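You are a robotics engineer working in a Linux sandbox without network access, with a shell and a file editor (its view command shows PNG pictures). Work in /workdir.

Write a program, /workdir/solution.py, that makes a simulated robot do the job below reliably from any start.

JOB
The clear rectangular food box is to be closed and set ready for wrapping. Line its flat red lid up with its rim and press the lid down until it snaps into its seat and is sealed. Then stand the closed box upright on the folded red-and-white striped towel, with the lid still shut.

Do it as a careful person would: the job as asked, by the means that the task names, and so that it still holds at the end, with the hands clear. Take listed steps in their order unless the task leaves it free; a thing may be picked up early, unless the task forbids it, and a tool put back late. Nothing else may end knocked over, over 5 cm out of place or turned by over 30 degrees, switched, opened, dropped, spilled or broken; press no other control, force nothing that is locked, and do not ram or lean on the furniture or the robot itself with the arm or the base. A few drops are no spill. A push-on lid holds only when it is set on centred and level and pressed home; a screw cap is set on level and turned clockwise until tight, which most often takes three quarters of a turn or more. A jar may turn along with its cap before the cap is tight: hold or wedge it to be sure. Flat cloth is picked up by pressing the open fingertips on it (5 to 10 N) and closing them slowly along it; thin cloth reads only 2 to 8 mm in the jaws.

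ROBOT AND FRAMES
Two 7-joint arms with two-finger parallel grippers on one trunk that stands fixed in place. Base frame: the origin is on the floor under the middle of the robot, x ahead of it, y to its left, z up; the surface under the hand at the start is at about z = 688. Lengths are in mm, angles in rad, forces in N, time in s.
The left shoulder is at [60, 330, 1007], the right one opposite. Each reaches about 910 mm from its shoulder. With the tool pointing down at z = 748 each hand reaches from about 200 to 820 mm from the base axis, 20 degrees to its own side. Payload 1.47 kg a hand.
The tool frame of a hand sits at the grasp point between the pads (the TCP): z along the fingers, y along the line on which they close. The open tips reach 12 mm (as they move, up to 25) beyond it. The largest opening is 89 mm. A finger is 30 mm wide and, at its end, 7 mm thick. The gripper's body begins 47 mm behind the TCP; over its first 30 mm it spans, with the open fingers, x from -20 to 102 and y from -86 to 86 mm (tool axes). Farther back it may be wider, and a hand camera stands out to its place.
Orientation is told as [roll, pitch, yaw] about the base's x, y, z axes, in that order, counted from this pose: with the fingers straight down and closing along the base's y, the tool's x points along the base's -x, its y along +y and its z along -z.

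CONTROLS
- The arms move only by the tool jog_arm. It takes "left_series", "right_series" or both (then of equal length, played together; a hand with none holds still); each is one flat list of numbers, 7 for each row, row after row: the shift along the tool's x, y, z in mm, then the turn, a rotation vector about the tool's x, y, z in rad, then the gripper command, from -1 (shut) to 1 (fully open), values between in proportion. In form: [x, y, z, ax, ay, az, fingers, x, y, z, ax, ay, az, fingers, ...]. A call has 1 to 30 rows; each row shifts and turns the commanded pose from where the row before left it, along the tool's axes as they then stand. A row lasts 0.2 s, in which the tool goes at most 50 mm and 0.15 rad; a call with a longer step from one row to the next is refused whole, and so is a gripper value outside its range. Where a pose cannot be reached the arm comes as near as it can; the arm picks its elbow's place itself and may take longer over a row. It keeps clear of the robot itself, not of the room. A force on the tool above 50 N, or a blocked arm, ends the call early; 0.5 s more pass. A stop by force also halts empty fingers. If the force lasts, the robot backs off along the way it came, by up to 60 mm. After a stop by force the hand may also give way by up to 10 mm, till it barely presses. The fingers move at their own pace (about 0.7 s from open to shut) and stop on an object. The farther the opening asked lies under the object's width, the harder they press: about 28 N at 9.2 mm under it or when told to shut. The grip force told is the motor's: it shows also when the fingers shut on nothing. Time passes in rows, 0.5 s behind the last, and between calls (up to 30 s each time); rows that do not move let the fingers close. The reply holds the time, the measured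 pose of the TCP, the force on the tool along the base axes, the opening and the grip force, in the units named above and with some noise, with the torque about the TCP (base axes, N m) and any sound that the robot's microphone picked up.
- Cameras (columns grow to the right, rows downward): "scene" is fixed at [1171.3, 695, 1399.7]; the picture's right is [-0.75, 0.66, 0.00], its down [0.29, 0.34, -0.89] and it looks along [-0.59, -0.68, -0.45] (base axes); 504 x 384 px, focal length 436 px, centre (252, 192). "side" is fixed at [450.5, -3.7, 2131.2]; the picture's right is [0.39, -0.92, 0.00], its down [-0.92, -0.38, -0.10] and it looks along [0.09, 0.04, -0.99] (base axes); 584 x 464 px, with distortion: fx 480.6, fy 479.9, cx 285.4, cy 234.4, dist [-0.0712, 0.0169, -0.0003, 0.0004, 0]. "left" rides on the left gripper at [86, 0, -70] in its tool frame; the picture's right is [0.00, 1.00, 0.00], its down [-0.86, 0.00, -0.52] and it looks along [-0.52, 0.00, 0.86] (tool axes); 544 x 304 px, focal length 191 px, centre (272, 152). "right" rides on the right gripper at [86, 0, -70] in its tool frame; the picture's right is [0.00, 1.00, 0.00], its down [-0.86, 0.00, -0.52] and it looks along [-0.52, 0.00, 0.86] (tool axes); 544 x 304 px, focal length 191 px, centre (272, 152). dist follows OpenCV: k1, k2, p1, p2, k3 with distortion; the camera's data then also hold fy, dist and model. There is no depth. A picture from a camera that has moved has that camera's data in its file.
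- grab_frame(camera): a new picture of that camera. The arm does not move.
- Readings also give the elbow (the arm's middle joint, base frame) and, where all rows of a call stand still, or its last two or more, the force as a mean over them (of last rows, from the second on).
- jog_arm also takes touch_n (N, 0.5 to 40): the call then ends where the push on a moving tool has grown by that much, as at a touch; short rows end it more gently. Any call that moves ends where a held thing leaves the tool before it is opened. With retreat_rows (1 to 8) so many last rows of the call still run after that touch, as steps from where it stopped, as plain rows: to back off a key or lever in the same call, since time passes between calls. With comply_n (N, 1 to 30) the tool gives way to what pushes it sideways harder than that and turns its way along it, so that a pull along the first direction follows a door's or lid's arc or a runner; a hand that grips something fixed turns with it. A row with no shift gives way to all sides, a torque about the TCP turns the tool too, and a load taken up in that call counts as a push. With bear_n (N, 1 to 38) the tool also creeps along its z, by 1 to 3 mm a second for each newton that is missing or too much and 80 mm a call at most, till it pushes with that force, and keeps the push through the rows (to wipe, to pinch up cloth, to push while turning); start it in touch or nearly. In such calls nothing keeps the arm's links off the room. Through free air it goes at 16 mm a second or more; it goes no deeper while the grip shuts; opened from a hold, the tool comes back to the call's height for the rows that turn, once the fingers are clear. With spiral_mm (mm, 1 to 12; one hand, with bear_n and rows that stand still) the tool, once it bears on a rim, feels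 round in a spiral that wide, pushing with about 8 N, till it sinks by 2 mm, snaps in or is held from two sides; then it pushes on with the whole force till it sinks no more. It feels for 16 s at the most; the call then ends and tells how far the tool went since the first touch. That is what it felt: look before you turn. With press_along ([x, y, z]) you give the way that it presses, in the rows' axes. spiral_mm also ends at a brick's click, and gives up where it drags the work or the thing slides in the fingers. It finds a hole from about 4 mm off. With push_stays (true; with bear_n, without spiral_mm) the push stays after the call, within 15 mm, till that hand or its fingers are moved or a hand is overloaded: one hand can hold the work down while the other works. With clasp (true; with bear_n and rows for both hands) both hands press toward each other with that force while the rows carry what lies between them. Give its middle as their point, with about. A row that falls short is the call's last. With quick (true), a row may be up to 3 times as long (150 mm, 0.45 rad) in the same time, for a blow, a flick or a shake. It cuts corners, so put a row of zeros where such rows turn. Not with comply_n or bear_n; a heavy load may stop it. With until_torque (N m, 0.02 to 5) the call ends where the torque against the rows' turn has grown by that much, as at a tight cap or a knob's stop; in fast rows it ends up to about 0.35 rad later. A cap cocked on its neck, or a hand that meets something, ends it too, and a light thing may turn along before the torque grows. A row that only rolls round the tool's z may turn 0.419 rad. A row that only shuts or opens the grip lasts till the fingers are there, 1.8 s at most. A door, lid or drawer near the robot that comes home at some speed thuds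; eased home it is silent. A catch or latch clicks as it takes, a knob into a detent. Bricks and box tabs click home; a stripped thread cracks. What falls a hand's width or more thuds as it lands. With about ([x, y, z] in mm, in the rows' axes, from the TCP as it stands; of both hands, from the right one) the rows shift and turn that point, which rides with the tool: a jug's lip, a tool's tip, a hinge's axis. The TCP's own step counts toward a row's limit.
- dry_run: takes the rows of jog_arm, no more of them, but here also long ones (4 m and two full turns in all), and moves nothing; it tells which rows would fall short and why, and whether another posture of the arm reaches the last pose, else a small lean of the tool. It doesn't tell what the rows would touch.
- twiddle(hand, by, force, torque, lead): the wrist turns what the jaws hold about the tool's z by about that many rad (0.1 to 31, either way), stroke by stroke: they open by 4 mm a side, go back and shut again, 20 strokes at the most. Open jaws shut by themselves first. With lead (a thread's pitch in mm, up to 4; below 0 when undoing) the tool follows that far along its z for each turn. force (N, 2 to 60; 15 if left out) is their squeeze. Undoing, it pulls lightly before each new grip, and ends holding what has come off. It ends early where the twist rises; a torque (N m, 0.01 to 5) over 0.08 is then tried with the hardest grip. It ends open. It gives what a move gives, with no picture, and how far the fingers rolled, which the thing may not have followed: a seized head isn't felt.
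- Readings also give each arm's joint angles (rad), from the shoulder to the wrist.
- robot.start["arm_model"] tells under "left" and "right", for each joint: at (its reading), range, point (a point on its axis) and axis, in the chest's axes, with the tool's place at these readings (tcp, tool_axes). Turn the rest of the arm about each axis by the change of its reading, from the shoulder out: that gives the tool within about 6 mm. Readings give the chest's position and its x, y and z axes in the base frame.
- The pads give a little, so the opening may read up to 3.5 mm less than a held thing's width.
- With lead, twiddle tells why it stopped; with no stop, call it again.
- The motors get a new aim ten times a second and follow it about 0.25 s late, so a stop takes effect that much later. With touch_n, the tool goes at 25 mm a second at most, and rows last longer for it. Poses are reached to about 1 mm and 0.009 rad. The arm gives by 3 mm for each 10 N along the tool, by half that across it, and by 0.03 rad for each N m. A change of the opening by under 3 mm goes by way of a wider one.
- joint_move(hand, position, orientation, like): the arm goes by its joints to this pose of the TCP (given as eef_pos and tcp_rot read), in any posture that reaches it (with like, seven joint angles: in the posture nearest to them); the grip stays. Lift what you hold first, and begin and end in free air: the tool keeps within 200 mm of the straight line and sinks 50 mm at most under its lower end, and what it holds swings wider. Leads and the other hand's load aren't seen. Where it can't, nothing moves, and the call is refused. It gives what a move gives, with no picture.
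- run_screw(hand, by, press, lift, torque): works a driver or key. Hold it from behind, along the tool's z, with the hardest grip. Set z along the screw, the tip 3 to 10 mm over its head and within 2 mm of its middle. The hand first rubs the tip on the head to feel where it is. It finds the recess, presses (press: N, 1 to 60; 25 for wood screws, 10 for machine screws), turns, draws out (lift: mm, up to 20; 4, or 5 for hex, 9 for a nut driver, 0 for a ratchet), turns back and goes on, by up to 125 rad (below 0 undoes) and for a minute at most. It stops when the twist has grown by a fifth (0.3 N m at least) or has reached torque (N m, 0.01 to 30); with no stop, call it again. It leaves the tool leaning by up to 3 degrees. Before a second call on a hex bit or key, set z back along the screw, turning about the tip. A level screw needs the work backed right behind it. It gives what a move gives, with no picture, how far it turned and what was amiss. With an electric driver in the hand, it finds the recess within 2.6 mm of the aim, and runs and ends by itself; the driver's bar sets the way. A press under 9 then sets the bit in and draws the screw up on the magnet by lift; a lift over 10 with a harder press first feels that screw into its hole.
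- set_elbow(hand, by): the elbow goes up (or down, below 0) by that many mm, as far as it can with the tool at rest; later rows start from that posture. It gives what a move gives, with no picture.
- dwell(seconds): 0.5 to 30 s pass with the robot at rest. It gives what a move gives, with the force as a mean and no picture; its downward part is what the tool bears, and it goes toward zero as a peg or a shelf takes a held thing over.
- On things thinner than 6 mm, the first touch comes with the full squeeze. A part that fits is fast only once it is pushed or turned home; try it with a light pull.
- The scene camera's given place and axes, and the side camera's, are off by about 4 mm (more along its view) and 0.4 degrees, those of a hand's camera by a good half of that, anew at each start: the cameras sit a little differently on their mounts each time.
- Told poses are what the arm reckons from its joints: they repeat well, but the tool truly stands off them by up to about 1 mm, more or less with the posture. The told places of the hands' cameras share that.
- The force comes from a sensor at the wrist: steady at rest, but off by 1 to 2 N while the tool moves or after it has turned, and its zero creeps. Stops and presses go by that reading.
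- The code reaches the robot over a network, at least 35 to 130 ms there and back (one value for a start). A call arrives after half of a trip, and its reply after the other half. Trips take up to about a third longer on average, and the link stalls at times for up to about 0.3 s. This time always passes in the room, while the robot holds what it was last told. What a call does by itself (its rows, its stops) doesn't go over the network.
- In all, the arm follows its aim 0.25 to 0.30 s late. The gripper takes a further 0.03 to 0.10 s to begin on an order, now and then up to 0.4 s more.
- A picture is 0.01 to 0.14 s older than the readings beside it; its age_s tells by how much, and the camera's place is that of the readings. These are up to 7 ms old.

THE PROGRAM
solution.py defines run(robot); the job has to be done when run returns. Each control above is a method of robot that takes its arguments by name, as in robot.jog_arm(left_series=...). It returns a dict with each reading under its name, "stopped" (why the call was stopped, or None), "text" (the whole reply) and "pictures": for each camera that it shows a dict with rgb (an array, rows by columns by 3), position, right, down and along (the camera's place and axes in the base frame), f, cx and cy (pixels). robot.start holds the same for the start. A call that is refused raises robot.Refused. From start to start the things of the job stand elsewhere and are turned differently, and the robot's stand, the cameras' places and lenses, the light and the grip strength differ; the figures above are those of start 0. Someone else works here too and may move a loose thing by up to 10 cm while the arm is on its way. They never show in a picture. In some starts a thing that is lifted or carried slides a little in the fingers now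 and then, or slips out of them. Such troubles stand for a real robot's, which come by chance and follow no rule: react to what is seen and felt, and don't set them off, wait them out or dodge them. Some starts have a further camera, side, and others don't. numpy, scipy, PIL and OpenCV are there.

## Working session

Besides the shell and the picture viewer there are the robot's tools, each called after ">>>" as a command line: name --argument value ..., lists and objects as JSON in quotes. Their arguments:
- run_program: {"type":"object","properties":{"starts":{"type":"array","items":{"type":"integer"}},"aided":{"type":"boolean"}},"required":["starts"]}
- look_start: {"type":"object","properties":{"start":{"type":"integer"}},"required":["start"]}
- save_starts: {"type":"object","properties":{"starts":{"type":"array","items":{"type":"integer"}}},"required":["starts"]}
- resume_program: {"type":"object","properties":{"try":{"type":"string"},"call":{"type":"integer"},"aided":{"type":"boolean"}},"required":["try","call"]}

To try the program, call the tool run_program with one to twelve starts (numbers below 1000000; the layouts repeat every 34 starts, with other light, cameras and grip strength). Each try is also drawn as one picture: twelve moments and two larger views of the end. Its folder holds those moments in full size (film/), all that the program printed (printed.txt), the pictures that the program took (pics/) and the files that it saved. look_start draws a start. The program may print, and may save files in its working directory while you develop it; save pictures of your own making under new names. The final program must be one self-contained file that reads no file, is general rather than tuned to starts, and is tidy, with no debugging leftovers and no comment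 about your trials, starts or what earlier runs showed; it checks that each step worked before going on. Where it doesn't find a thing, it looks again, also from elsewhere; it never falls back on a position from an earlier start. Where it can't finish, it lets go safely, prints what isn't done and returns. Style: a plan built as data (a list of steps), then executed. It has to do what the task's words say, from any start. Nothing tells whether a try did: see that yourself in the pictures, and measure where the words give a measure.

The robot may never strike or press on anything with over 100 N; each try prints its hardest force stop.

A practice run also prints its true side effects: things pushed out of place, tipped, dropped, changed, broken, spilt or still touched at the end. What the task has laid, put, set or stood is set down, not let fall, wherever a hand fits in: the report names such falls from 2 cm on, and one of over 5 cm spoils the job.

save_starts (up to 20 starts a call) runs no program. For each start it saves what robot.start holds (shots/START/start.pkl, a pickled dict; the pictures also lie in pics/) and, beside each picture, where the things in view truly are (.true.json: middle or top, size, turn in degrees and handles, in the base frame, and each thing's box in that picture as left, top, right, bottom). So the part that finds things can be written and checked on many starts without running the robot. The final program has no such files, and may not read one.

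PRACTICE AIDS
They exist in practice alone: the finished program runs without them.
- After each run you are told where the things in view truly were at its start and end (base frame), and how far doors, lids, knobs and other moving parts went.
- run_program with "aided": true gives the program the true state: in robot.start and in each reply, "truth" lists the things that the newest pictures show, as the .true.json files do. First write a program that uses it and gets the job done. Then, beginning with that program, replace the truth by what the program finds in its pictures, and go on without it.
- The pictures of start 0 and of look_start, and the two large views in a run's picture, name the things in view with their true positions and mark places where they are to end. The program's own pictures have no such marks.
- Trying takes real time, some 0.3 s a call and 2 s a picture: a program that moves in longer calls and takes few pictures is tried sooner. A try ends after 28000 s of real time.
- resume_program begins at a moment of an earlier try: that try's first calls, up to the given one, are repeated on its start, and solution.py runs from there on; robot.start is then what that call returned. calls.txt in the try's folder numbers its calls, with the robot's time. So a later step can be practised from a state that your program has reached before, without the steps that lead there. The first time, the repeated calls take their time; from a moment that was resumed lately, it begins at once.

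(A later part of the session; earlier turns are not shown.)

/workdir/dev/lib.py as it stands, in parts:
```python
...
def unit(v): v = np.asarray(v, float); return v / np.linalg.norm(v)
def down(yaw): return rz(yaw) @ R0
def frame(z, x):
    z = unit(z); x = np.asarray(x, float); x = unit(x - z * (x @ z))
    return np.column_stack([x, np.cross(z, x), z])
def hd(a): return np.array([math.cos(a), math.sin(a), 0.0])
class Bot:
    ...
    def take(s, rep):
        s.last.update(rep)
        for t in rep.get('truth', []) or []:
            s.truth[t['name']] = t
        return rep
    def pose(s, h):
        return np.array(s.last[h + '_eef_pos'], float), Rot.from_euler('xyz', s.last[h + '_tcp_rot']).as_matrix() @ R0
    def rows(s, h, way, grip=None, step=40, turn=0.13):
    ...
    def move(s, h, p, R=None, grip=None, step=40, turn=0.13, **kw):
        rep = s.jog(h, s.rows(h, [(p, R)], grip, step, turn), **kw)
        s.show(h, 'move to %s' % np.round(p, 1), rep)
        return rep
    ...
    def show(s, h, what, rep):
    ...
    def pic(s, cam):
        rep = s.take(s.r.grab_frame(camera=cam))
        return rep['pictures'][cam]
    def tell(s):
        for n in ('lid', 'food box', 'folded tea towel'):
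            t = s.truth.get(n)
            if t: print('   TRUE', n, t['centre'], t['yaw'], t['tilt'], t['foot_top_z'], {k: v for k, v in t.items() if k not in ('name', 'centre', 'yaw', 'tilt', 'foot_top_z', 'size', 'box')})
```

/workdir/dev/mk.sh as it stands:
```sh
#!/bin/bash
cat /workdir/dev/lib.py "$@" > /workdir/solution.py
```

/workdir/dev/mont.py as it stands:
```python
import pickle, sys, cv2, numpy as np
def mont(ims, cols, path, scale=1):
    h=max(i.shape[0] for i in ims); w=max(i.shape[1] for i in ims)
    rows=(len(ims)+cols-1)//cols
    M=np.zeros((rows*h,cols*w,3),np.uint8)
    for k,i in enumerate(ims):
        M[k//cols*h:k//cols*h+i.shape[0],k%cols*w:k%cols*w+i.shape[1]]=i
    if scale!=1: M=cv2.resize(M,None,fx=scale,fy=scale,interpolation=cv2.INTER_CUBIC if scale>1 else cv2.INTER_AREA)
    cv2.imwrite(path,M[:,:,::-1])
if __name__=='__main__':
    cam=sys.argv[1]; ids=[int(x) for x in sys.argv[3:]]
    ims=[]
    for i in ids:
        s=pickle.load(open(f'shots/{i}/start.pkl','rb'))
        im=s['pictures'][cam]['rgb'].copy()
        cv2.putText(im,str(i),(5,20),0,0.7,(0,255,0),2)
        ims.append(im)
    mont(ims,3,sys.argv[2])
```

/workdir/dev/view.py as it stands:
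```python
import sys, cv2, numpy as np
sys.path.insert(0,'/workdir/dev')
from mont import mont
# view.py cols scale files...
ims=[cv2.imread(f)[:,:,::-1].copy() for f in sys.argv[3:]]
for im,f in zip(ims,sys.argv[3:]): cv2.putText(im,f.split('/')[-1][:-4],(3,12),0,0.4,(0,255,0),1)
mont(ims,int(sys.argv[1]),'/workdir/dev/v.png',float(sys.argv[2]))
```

>>> run_program --starts '[13]' --aided true

```text
start 13: the program ran to its end; ended at 231 s after 240 calls; force stops 0; side effects: none; picture: runs/009_start13/film.png
truly, at the start (base frame, mm): food box middle [624.0, -224.0, 940.0], turned 0.0 degrees; folded tea towel middle [663.0, 104.0, 918.0], turned 114.0 degrees; spray head middle [229.0, -861.0, 1159.0], slid to -0.0 (shut 0.0, open 70.0); tap spout middle [321.0, -955.0, 1256.0], turned to -0.0 degrees (shut 0.0, open 75.0); lid middle [481.0, -56.0, 928.0], turned -135.0 degrees; soap pump middle [657.0, -798.0, 1092.0], slid to -0.0 (shut 0.0, open 13.0); mug middle [375.0, -681.0, 772.0], turned -94.0 degrees; steel pot middle [242.0, -695.0, 764.0], turned -135.0 degrees; tall cut glass middle [495.0, -652.0, 785.0], turned -123.0 degrees; mug middle [389.0, -532.0, 772.0], turned -16.0 degrees; hand soap bottle middle [661.0, -797.0, 992.0], turned -123.0 degrees; mug middle [457.0, -735.0, 772.0], turned -37.0 degrees; tap lever middle [325.0, -1069.0, 1049.0], turned to 0.0 degrees (shut 0.0, open 32.0); wooden cup middle [320.0, -588.0, 751.0], turned -115.0 degrees
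truly, at the end (base frame, mm): food box middle [624.0, -224.0, 940.0], turned 0.0 degrees; folded tea towel middle [663.0, 104.0, 918.0], turned 114.0 degrees; lid middle [476.0, -55.0, 928.0], turned -136.0 degrees; wide unit top drawer middle [663.0, -109.0, 729.0], slid to 0.0 (shut 0.0, open 420.0); tumbler middle [813.0, -85.0, 956.0], turned -135.0 degrees
truly, parts that move: spray head slides from 0 (shut) to 70 (open) mm: -0 at the start, -0 to -0 on the way, -0 at the end; tap spout turns from 0 (shut) to 75 (open) degrees: -0 at the start, -0 to -0 on the way, -0 at the end; soap pump slides from 0 (shut) to 13 (open) mm: -0 at the start, -0 to -0 on the way, -0 at the end; tap lever turns from 0 (shut) to 32 (open) degrees: 0 at the start, 0 to 0 on the way, 0 at the end; wide unit top drawer slides from 0 (shut) to 420 (open) mm: 0 at the start, 0 to 0 on the way, 0 at the end
z 958.0 957.8 957.5 open 28 slow 0 w 0.0 0.0 tilt 0 drop 36.9 moved [-1.  3.]
z 958.0 958.1 958.2 open 20 slow 0 w 12.0 12.0 tilt 0 drop 29.9 moved [ 0. -1.]
z 958.0 958.0 958.1 open 22 slow 1 w 12.0 12.0 tilt 0 drop 29.9 moved [0. 0.]
z 958.6 958.4 958.3 open 28 slow 0 w 12.0 12.0 tilt 0 drop 30.0 moved [0. 0.]
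z 958.6 958.4 958.3 open 20 slow 0 w 12.0 12.0 tilt 0 drop 29.6 moved [-1.  0.]
z 958.6 958.7 958.7 open 22 slow 1 w 12.0 12.0 tilt 0 drop 30.2 moved [0. 0.]
z 959.2 959.2 959.3 open 28 slow 0 w 12.0 12.0 tilt 0 drop 31.0 moved [0. 0.]
z 959.2 958.9 960.0 open 20 slow 0 w 0.0 0.0 tilt 0 drop 39.7 moved [ 1. -2.]
z 959.2 959.1 959.1 open 22 slow 1 w 12.0 12.0 tilt 0 drop 30.5 moved [0. 1.]
z 959.8 959.6 960.1 open 28 slow 0 w 0.0 0.0 tilt 0 drop 39.7 moved [0. 1.]
z 959.8 959.7 959.4 open 20 slow 0 w 12.0 12.0 tilt 0 drop 30.5 moved [0. 1.]
      | 119.6 stopped in row 2 (right hand): the held thing left the tool; the commanded pose is now the measured one
z 959.8 959.6 960.5 open 22 slow 1 w 0.0 0.0 tilt 0 drop 36.2 moved [-4.  2.]
z 958.0 957.9 958.1 open 28 slow 0 w 12.0 12.0 tilt 0 drop 30.0 moved [0. 0.]
z 958.0 958.0 958.0 open 20 slow 0 w 12.0 12.0 tilt 0 drop 29.7 moved [-1.  0.]
      | 146.9 stopped in row 2 (right hand): the held thing left the tool; the commanded pose is now the measured one
z 958.0 958.2 958.2 open 22 slow 1 w 12.0 0.0 tilt 0 drop 38.4 moved [ 1. -2.]
z 958.6 959.2 959.0 open 28 slow 0 w 12.0 12.0 tilt 0 drop 30.3 moved [0. 1.]
z 958.6 958.7 958.2 open 20 slow 0 w 12.0 12.0 tilt 0 drop 29.9 moved [-1.  0.]
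z 958.6 959.3 959.2 open 22 slow 1 w 12.0 12.0 tilt 0 drop 31.2 moved [0. 1.]
z 959.2 959.4 959.8 open 28 slow 0 w 0.0 0.0 tilt 0 drop 40.3 moved [ 2. -1.]
      | 197.2 stopped in row 2 (right hand): the held thing left the tool; the commanded pose is now the measured one
z 959.2 959.6 959.5 open 20 slow 0 w 12.0 0.0 tilt 4 drop 29.8 moved [ 1. -2.]
z 959.2 959.1 959.0 open 22 slow 1 w 12.0 12.0 tilt 0 drop 39.5 moved [-1.  0.]
      | 205.7 stopped in row 2 (right hand): the held thing left the tool; the commanded pose is now the measured one
z 959.8 959.8 960.3 open 28 slow 0 w 0.0 0.0 tilt 0 drop 40.0 moved [ 1. -1.]
z 959.8 960.6 960.6 open 20 slow 0 w 0.0 0.0 tilt 0 drop 40.1 moved [ 0. -1.]
z 959.8 960.0 960.3 open 22 slow 1 w 0.0 0.0 tilt 0 drop 40.2 moved [-2.  1.]
```

```bash
cd /workdir; d=$(ls -d runs/* | tail -1); head -14 $d/printed.txt | cut -c1-200
```

```text
z 958.0 957.8 957.5 open 28 slow 0 w 0.0 0.0 tilt 0 drop 36.9 moved [-1.  3.]
z 958.0 958.1 958.2 open 20 slow 0 w 12.0 12.0 tilt 0 drop 29.9 moved [ 0. -1.]
z 958.0 958.0 958.1 open 22 slow 1 w 12.0 12.0 tilt 0 drop 29.9 moved [0. 0.]
z 958.6 958.4 958.3 open 28 slow 0 w 12.0 12.0 tilt 0 drop 30.0 moved [0. 0.]
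z 958.6 958.4 958.3 open 20 slow 0 w 12.0 12.0 tilt 0 drop 29.6 moved [-1.  0.]
z 958.6 958.7 958.7 open 22 slow 1 w 12.0 12.0 tilt 0 drop 30.2 moved [0. 0.]
z 959.2 959.2 959.3 open 28 slow 0 w 12.0 12.0 tilt 0 drop 31.0 moved [0. 0.]
z 959.2 958.9 960.0 open 20 slow 0 w 0.0 0.0 tilt 0 drop 39.7 moved [ 1. -2.]
z 959.2 959.1 959.1 open 22 slow 1 w 12.0 12.0 tilt 0 drop 30.5 moved [0. 1.]
z 959.8 959.6 960.1 open 28 slow 0 w 0.0 0.0 tilt 0 drop 39.7 moved [0. 1.]
z 959.8 959.7 959.4 open 20 slow 0 w 12.0 12.0 tilt 0 drop 30.5 moved [0. 1.]
      | 119.6 stopped in row 2 (right hand): the held thing left the tool; the commanded pose is now the measured one
z 959.8 959.6 960.5 open 22 slow 1 w 0.0 0.0 tilt 0 drop 36.2 moved [-4.  2.]
z 958.0 957.9 958.1 open 28 slow 0 w 12.0 12.0 tilt 0 drop 30.0 moved [0. 0.]
```

```bash
cd /workdir; cat >> dev/lib.py <<'E'
    def both(s, goals, n=None, step=30, grip=None, **kw):
        N = n or max(len(s.rows(h, [g], step=step)) for h, g in goals.items())
        ser = {}
        for h, (p1, R1) in goals.items():
            p, R = s.pose(h); R1 = R if R1 is None else R1
            w = Rot.from_matrix(R.T @ R1).as_rotvec() / N; d = (np.asarray(p1, float) - p) / N; out = []
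            if grip is not None: s.grip[h] = grip
            for k in range(N):
                out += [*(R.T @ d), *w, s.grip[h]]; R = R @ Rot.from_rotvec(w).as_matrix()
            ser[h + '_series'] = [float(x) for x in out]
        rep = s.take(s.r.jog_arm(**ser, **kw))
        for h in goals: s.show(h, 'both', rep)
        return rep
E
cat > dev/e9.py <<'E'
def run(robot):
    b = Bot(robot); b.quiet = True
    c = np.array(b.truth['lid']['centre']); a = math.radians(45)
    u = hd(a); v = hd(a + math.pi / 2)
    t = math.radians(12)
    sg = {'left': 1, 'right': -1}
    R = {h: frame(-Z * math.cos(t) - sg[h] * u * math.sin(t), -v) for h in sg}
    def at(h, gap, z):
        tip = c + sg[h] * u * (85 + gap); tip[2] = z
        return tip - 24.2 * R[h][:, 2] + 7 * sg[h] * u
    b.move('left', at('left', 60, 1100), R['left'], grip=-1)
    b.move('right', [330, -400, 1206], down(0))
    b.move('right', at('right', 60, 1100), R['right'], grip=-1)
    b.quiet = False
    b.both({h: (at(h, 15, 980), R[h]) for h in sg})
    b.pic('left'); b.pic('right'); b.tell(); c = np.array(b.truth['lid']['centre'])
    b.both({h: (at(h, 8, 919), R[h]) for h in sg}, step=15)
    b.both({h: (at(h, 2, 919), R[h]) for h in sg}, step=2)
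    b.pic('left'); b.pic('right'); b.tell()
    def go(d, n):
        pr, Rr = b.pose('right'); mid = (pr + b.pose('left')[0]) / 2
        b.both({h: (b.pose(h)[0] + d, None) for h in sg}, n=n, bear_n=8, clasp=True, about=[float(x) for x in Rr.T @ (mid - pr)])
        b.pic('left'); t = b.truth['lid']
        print('REL', np.array(t['centre']) - (b.pose('right')[0] + b.pose('left')[0]) / 2, t['yaw'], t['tilt'], 'gap', np.linalg.norm(b.pose('right')[0] - b.pose('left')[0]))
    go(0 * Z, 8)
    go(20 * Z, 4)
    b.pic('scene'); b.pic('right')
    b.take(robot.dwell(seconds=5)); b.show('left', 'dwell', b.last); b.show('right', 'dwell', b.last)
    for k in range(6):
        go(-80 * v * (-1) ** k, 8)
    go(-19 * Z, 6)
    b.both({h: (b.pose(h)[0] + 10 * sg[h] * u, None) for h in sg}, n=3)
    b.both({h: (b.pose(h)[0] + 60 * Z, None) for h in sg}, n=3)
E
dev/mk.sh dev/e9.py
```

```text
(no output)
```

>>> run_program --starts '[0]' --aided true

```text
start 0: the program ran to its end; ended at 43 s after 33 calls; force stops 0; side effects: none; picture: runs/010_start0/film.png
truly, at the start (base frame, mm): food box middle [733.0, -213.0, 940.0], turned 54.0 degrees; folded tea towel middle [832.0, 224.0, 918.0], turned -174.0 degrees; spray head middle [264.0, -825.0, 1159.0], slid to -0.0 (shut 0.0, open 70.0); tap spout middle [357.0, -920.0, 1256.0], turned to -0.0 degrees (shut 0.0, open 75.0); lid middle [516.0, -21.0, 928.0], turned -135.0 degrees; soap pump middle [693.0, -762.0, 1092.0], slid to -0.0 (shut 0.0, open 13.0); steel pot middle [278.0, -659.0, 764.0], turned -135.0 degrees; mug middle [410.0, -645.0, 772.0], turned -94.0 degrees; tap lever middle [361.0, -1034.0, 1049.0], turned to 0.0 degrees (shut 0.0, open 32.0); hand soap bottle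 middle [696.0, -762.0, 992.0], turned -123.0 degrees; tall cut glass middle [531.0, -616.0, 785.0], turned -123.0 degrees
truly, at the end (base frame, mm): food box middle [733.0, -213.0, 940.0], turned 54.0 degrees; folded tea towel middle [832.0, 224.0, 918.0], turned -174.0 degrees; lid middle [516.0, -22.0, 928.0], turned -135.0 degrees; tumbler middle [849.0, -49.0, 956.0], turned -135.0 degrees; mug middle [929.0, 26.0, 965.0], turned 165.0 degrees
truly, parts that move: spray head slides from 0 (shut) to 70 (open) mm: -0 at the start, -0 to -0 on the way, -0 at the end; tap spout turns from 0 (shut) to 75 (open) degrees: -0 at the start, -0 to -0 on the way, -0 at the end; soap pump slides from 0 (shut) to 13 (open) mm: -0 at the start, -0 to -0 on the way, -0 at the end; tap lever turns from 0 (shut) to 32 (open) degrees: 0 at the start, 0 to 0 on the way, 0 at the end; wide unit top drawer slides from 0 (shut) to 420 (open) mm: 0 at the start, 0 to 0 on the way, 0 at the end
 0.0, 2.363] F [6.3, 4.1, -0.9] T [0.16, 0.27, -0.03] w 0.0 22.2  t 27.1
right both -> [501.8, -148.6, 959.8] [-0.203, -0.002, 2.353] F [-6.8, -5.3, 1.4] T [-0.01, -0.25, -0.03] w 0.0 22.6  t 27.1
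REL [  0.25  -0.7  -14.4 ] -135.0 1 gap 202.62035929293978
left both -> [587.9, 51.8, 962.9] [0.203, 0.002, 2.363] F [6.1, 3.8, -1.5] T [0.14, 0.23, -0.04] w 0.0 22.9  t 29.4
right both -> [445.8, -92.3, 960.6] [-0.203, -0.002, 2.355] F [-6.3, -5.5, 1.2] T [0.08, -0.2, -0.03] w 0.0 22.6  t 29.4
REL [  0.15  -0.75 -13.75] -135.0 0 gap 202.3919711846297
left both -> [643.6, -4.1, 962.7] [0.201, 0.0, 2.363] F [5.9, 3.9, -1.2] T [0.18, 0.21, -0.02] w 0.0 22.4  t 31.7
right both -> [502.0, -148.6, 960.4] [-0.203, -0.002, 2.353] F [-6.9, -5.3, 1.0] T [0.01, -0.3, -0.04] w 0.0 23.1  t 31.7
REL [  0.2   -0.65 -13.55] -134.0 1 gap 202.32671598184953
left both -> [587.7, 52.4, 962.6] [0.203, 0.003, 2.363] F [6.2, 3.9, -1.5] T [0.16, 0.27, -0.03] w 0.0 22.9  t 33.9
right both -> [446.0, -91.9, 960.5] [-0.203, -0.002, 2.355] F [-6.8, -5.0, 1.5] T [-0.01, -0.27, -0.03] w 0.0 22.6  t 33.9
REL [  0.15  -0.25 -13.55] -135.0 1 gap 202.2517985086907
left both -> [643.7, -3.8, 962.9] [0.199, -0.002, 2.363] F [6.4, 5.1, -1.2] T [0.12, 0.17, -0.01] w 0.0 23.1  t 36.2
right both -> [502.1, -148.6, 960.1] [-0.201, -0.002, 2.353] F [-7.2, -6.4, 1.0] T [0.05, -0.21, -0.03] w 0.0 22.3  t 36.2
REL [  0.1  -0.8 -13.5] -134.0 1 gap 202.54737717383554
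left both -> [588.0, 51.9, 963.1] [0.202, 0.003, 2.363] F [6.1, 3.7, -1.4] T [0.19, 0.25, -0.03] w 0.0 22.2  t 38.5
right both -> [445.9, -92.3, 960.2] [-0.203, -0.002, 2.353] F [-6.5, -5.4, 0.9] T [0.07, -0.24, -0.03] w 0.0 22.5  t 38.5
REL [  0.05  -0.8  -13.65] -135.0 1 gap 202.47088679610215
left both -> [587.5, 52.7, 944.1] [0.203, 0.0, 2.363] F [6.7, 4.3, -1.8] T [0.17, 0.29, -0.03] w 0.0 23.2  t 40.3
right both -> [445.9, -91.6, 941.8] [-0.203, -0.002, 2.353] F [-7.0, -5.8, 2.9] T [0.05, -0.27, -0.03] w 0.0 22.5  t 40.3
REL [  0.3   -0.55 -13.95] -135.0 1 gap 202.18392616625093
left both -> [591.5, 54.8, 943.4] [0.209, 0.002, 2.356] F [1.7, -0.7, -1.4] T [0.11, 0.32, -0.02] w 0.0 22.4  t 41.6
right both -> [440.5, -96.7, 943.2] [-0.21, 0.0, 2.356] F [-2.1, -0.8, 1.3] T [0.1, -0.28, -0.02] w 0.0 21.9  t 41.6
left both -> [591.9, 55.1, 1003.0] [0.209, 0.0, 2.358] F [1.9, -0.8, -1.7] T [0.11, 0.34, -0.02] w 0.0 23.3  t 42.8
right both -> [440.3, -96.5, 1003.1] [-0.211, 0.0, 2.354] F [-2.0, -0.9, 1.1] T [0.13, -0.3, -0.03] w 0.0 22.9  t 42.8
```

```bash
cd /workdir; d=$(ls -d runs/* | tail -1); grep -v "towel\|food box" $d/printed.txt | head -42 | cut -c1-250; python3 dev/view.py 2 1.3 $(ls $d/pics/*.png | tail -n +5 | head -8)
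```

```text
      | 3.9 left hand out of reach, approached as far as the arm can: row 16 (row 16: the arm is stretched; short by 4.0 mm and 0.017 rad)
left both -> [595.0, 57.5, 1002.7] [0.211, 0.0, 2.356] F [1.9, -0.7, -1.8] T [0.09, 0.35, -0.01] w 0.0 22.7  t 12.3
right both -> [436.9, -101.1, 1003.5] [-0.209, 0.0, 2.356] F [-2.4, -0.8, 2.1] T [0.09, -0.33, -0.03] w 0.0 22.9  t 12.3
   TRUE lid [516.0, -21.0, 928.0] -135.0 0 [920.0, 937.0] {}
left both -> [590.6, 53.4, 943.8] [0.211, 0.0, 2.354] F [1.6, -0.5, -1.7] T [0.05, 0.31, 0.0] w 0.0 22.7  t 14.0
right both -> [441.6, -95.8, 943.3] [-0.209, 0.0, 2.356] F [-2.3, -0.7, 1.7] T [0.08, -0.32, -0.03] w 0.0 23.4  t 14.0
left both -> [587.6, 51.9, 942.6] [0.206, 0.0, 2.361] F [4.4, 2.5, -1.8] T [0.1, 0.25, -0.01] w 0.0 23.1  t 15.4
right both -> [444.9, -91.7, 941.9] [-0.207, -0.002, 2.354] F [-5.0, -3.5, 3.3] T [0.05, -0.26, -0.03] w 0.0 22.2  t 15.4
   TRUE lid [516.0, -21.0, 928.0] -135.0 0 [920.0, 937.0] {}
left both -> [588.4, 52.6, 942.7] [0.203, 0.002, 2.363] F [6.6, 4.6, -1.1] T [0.14, 0.25, -0.02] w 0.0 22.5  t 17.7
right both -> [446.0, -91.0, 941.9] [-0.206, -0.002, 2.355] F [-6.9, -5.6, 4.6] T [0.06, -0.29, -0.03] w 0.0 22.4  t 17.7
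REL [ -0.2  -0.8 -14.3] -135.0 0 gap 202.23590185721227
left both -> [587.8, 52.0, 962.4] [0.203, 0.002, 2.362] F [5.7, 3.5, -1.4] T [0.16, 0.27, -0.03] w 0.0 22.5  t 19.2
right both -> [445.2, -91.8, 960.3] [-0.203, -0.002, 2.355] F [-6.0, -5.0, 1.6] T [0.04, -0.22, -0.02] w 0.0 22.5  t 19.2
REL [  0.5   -1.1  -13.35] -135.0 1 gap 202.52804744034836
left dwell -> [587.3, 52.3, 962.8] [0.203, 0.002, 2.363] F [5.8, 3.7, -1.5] T [0.16, 0.24, -0.03] w 0.0 22.6  t 24.9
right dwell -> [445.2, -92.0, 960.2] [-0.203, -0.002, 2.355] F [-6.3, -5.3, 1.4] T [0.04, -0.23, -0.03] w 0.0 22.4  t 24.9
left both -> [643.7, -4.0, 963.0] [0.201, 0.0, 2.363] F [6.3, 4.1, -0.9] T [0.16, 0.27, -0.03] w 0.0 22.2  t 27.1
right both -> [501.8, -148.6, 959.8] [-0.203, -0.002, 2.353] F [-6.8, -5.3, 1.4] T [-0.01, -0.25, -0.03] w 0.0 22.6  t 27.1
REL [  0.25  -0.7  -14.4 ] -135.0 1 gap 202.62035929293978
left both -> [587.9, 51.8, 962.9] [0.203, 0.002, 2.363] F [6.1, 3.8, -1.5] T [0.14, 0.23, -0.04] w 0.0 22.9  t 29.4
right both -> [445.8, -92.3, 960.6] [-0.203, -0.002, 2.355] F [-6.3, -5.5, 1.2] T [0.08, -0.2, -0.03] w 0.0 22.6  t 29.4
REL [  0.15  -0.75 -13.75] -135.0 0 gap 202.3919711846297
left both -> [643.6, -4.1, 962.7] [0.201, 0.0, 2.363] F [5.9, 3.9, -1.2] T [0.18, 0.21, -0.02] w 0.0 22.4  t 31.7
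right both -> [502.0, -148.6, 960.4] [-0.203, -0.002, 2.353] F [-6.9, -5.3, 1.0] T [0.01, -0.3, -0.04] w 0.0 23.1  t 31.7
REL [  0.2   -0.65 -13.55] -134.0 1 gap 202.32671598184953
left both -> [587.7, 52.4, 962.6] [0.203, 0.003, 2.363] F [6.2, 3.9, -1.5] T [0.16, 0.27, -0.03] w 0.0 22.9  t 33.9
right both -> [446.0, -91.9, 960.5] [-0.203, -0.002, 2.355] F [-6.8, -5.0, 1.5] T [-0.01, -0.27, -0.03] w 0.0 22.6  t 33.9
REL [  0.15  -0.25 -13.55] -135.0 1 gap 202.2517985086907
left both -> [643.7, -3.8, 962.9] [0.199, -0.002, 2.363] F [6.4, 5.1, -1.2] T [0.12, 0.17, -0.01] w 0.0 23.1  t 36.2
right both -> [502.1, -148.6, 960.1] [-0.201, -0.002, 2.353] F [-7.2, -6.4, 1.0] T [0.05, -0.21, -0.03] w 0.0 22.3  t 36.2
REL [  0.1  -0.8 -13.5] -134.0 1 gap 202.54737717383554
left both -> [588.0, 51.9, 963.1] [0.202, 0.003, 2.363] F [6.1, 3.7, -1.4] T [0.19, 0.25, -0.03] w 0.0 22.2  t 38.5
right both -> [445.9, -92.3, 960.2] [-0.203, -0.002, 2.353] F [-6.5, -5.4, 0.9] T [0.07, -0.24, -0.03] w 0.0 22.5  t 38.5
REL [  0.05  -0.8  -13.65] -135.0 1 gap 202.47088679610215
left both -> [587.5, 52.7, 944.1] [0.203, 0.0, 2.363] F [6.7, 4.3, -1.8] T [0.17, 0.29, -0.03] w 0.0 23.2  t 40.3
right both -> [445.9, -91.6, 941.8] [-0.203, -0.002, 2.353] F [-7.0, -5.8, 2.9] T [0.05, -0.27, -0.03] w 0.0 22.5  t 40.3
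REL [  0.3   -0.55 -13.95] -135.0 1 gap 202.18392616625093
left both -> [591.5, 54.8, 943.4] [0.209, 0.002, 2.356] F [1.7, -0.7, -1.4] T [0.11, 0.32, -0.02] w 0.0 22.4  t 41.6
right both -> [440.5, -96.7, 943.2] [-0.21, 0.0, 2.356] F [-2.1, -0.8, 1.3] T [0.1, -0.28, -0.02] w 0.0 21.9  t 41.6
left both -> [591.9, 55.1, 1003.0] [0.209, 0.0, 2.358] F [1.9, -0.8, -1.7] T [0.11, 0.34, -0.02] w 0.0 23.3  t 42.8
right both -> [440.3, -96.5, 1003.1] [-0.211, 0.0, 2.354] F [-2.0, -0.9, 1.1] T [0.13, -0.3, -0.03] w 0.0 22.9  t 42.8
```

View /workdir/dev/v.png

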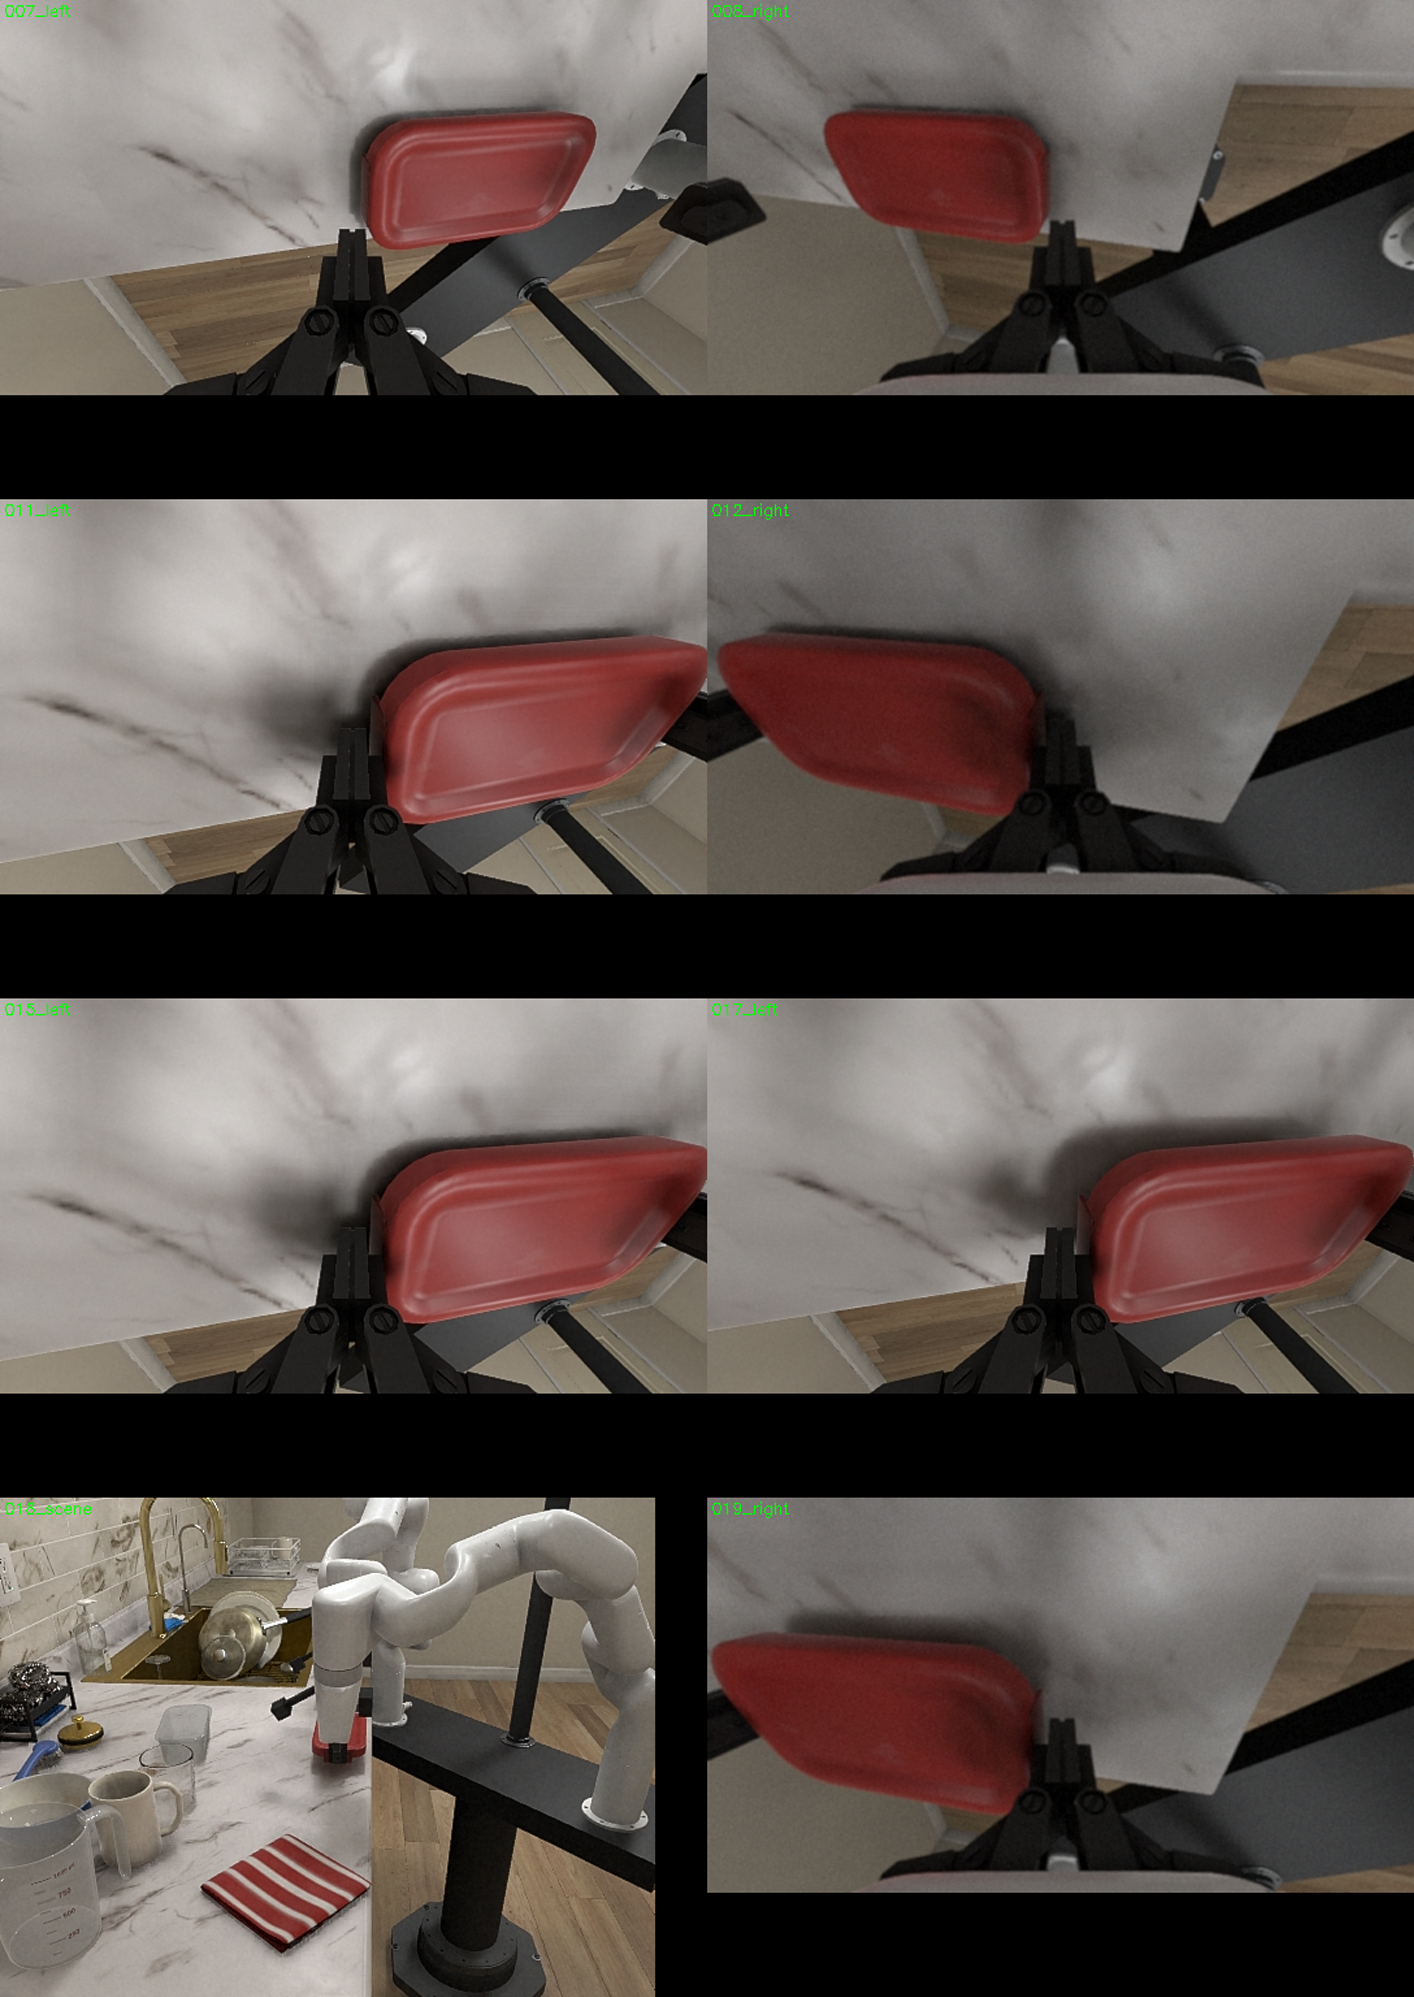

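```bash
cd /workdir; cat > dev/kin.py <<'E'
class Chain:
    """One arm's kinematics in the base frame."""
    def __init__(self, model, chest, axes):
        A = np.array(axes, float).T
        self.at = np.array(model['at'], float)
        self.low, self.high = np.array(model['range'], float).T
        self.points = np.array(model['point'], float) @ A.T + chest
        self.axes = np.array([unit(A @ a) for a in np.array(model['axis'], float)])
        self.tcp = A @ np.array(model['tcp'], float) + chest
        self.tool = Rot.from_matrix(A @ np.array(model['tool_axes'], float).T).as_matrix()
        self.K = np.array([[[0, -z, y], [z, 0, -x], [-y, x, 0]] for x, y, z in self.axes])
        self.K2 = self.K @ self.K
    def forward(self, q):
        d = np.asarray(q, float) - self.at
        turns = np.eye(3) + np.sin(d)[:, None, None] * self.K + (1 - np.cos(d))[:, None, None] * self.K2
        R, t = np.eye(3), np.zeros(3)
        P, W = np.empty((7, 3)), np.empty((7, 3))
        for i in range(7):
            P[i] = R @ self.points[i] + t; W[i] = R @ self.axes[i]
            R = R @ turns[i]; t = P[i] - R @ self.points[i]
        return R @ self.tcp + t, R @ self.tool, P, W
    def solve(self, p, R, q, margin=0.06, rounds=40):
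        q = np.array(q, float)
        for _ in range(rounds):
            p1, R1, P, W = self.forward(q)
            e = np.r_[(p - p1) / 300, Rot.from_matrix(R @ R1.T).as_rotvec()]
            if np.linalg.norm(e) < 2e-3: return q
            J = np.vstack([np.cross(W, p1 - P).T / 300, W.T])
            dq = J.T @ np.linalg.solve(J @ J.T + 1e-3 * np.eye(6), e)
            dq *= min(1, 0.5 / np.abs(dq).max())
            q = np.clip(q + dq, self.low + margin, self.high - margin)
        return None
E
cat > dev/k1.py <<'E'
exec(open('/workdir/dev/lib.py').read()); exec(open('/workdir/dev/kin.py').read())
import cv2, sys
sys.path.insert(0,'/workdir/dev')
from mont import mont
def proj(c,P):
    d=np.atleast_2d(P)-c['position']; z=d@c['along']; x=d@c['right']/z; y=d@c['down']/z
    if 'dist' in c:
        k1,k2,p1,p2,k3=c['dist']; r=x*x+y*y; s=1+k1*r+k2*r*r; x,y=x*s,y*s
    return np.c_[c['f']*x+c['cx'],c.get('fy',c['f'])*y+c['cy']],z
ims=[]
for i,cam in ((4,'scene'),(4,'side'),(11,'side'),(12,'side')):
    s=pickle.load(open(f'/workdir/shots/{i}/start.pkl','rb')); c=s['pictures'][cam]; im=cv2.resize(c['rgb'],None,fx=1.4,fy=1.4)
    for h in ('left','right'):
        ch=Chain(s['arm_model'][h],np.array(s['chest position']),s['chest axes'])
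        p,R,P,W=ch.forward(s[h+'_joint angles'])
        if cam=='scene': print(h,p,s[h+'_eef_pos'])
        pts=[(P[1],55),(P[3],55),(P[5],45),(P[6],40),(P[6]-97*R[:,2],42),(P[5]+60*W[5],45),(P[5]-60*W[5],45),(p-100*R[:,2],38)]
        for k,(x,r) in enumerate(pts):
            uv,z=proj(c,x); cv2.circle(im,tuple(np.int32(uv[0]*1.4)),int(r*c['f']/z[0]*1.4),[(0,255,0),(255,0,0),(0,0,255)][0 if k not in (5,6) else k-4],1)
    ims.append(im)
mont(ims,2,'/workdir/dev/v.png')
E
python3 dev/k1.py
```

```text
left [ 396.29  527.31 1177.97] [396.2, 527.9, 1177.9]
right [ 326.79 -330.09 1178.01] [327.1, -329.7, 1178.0]
```

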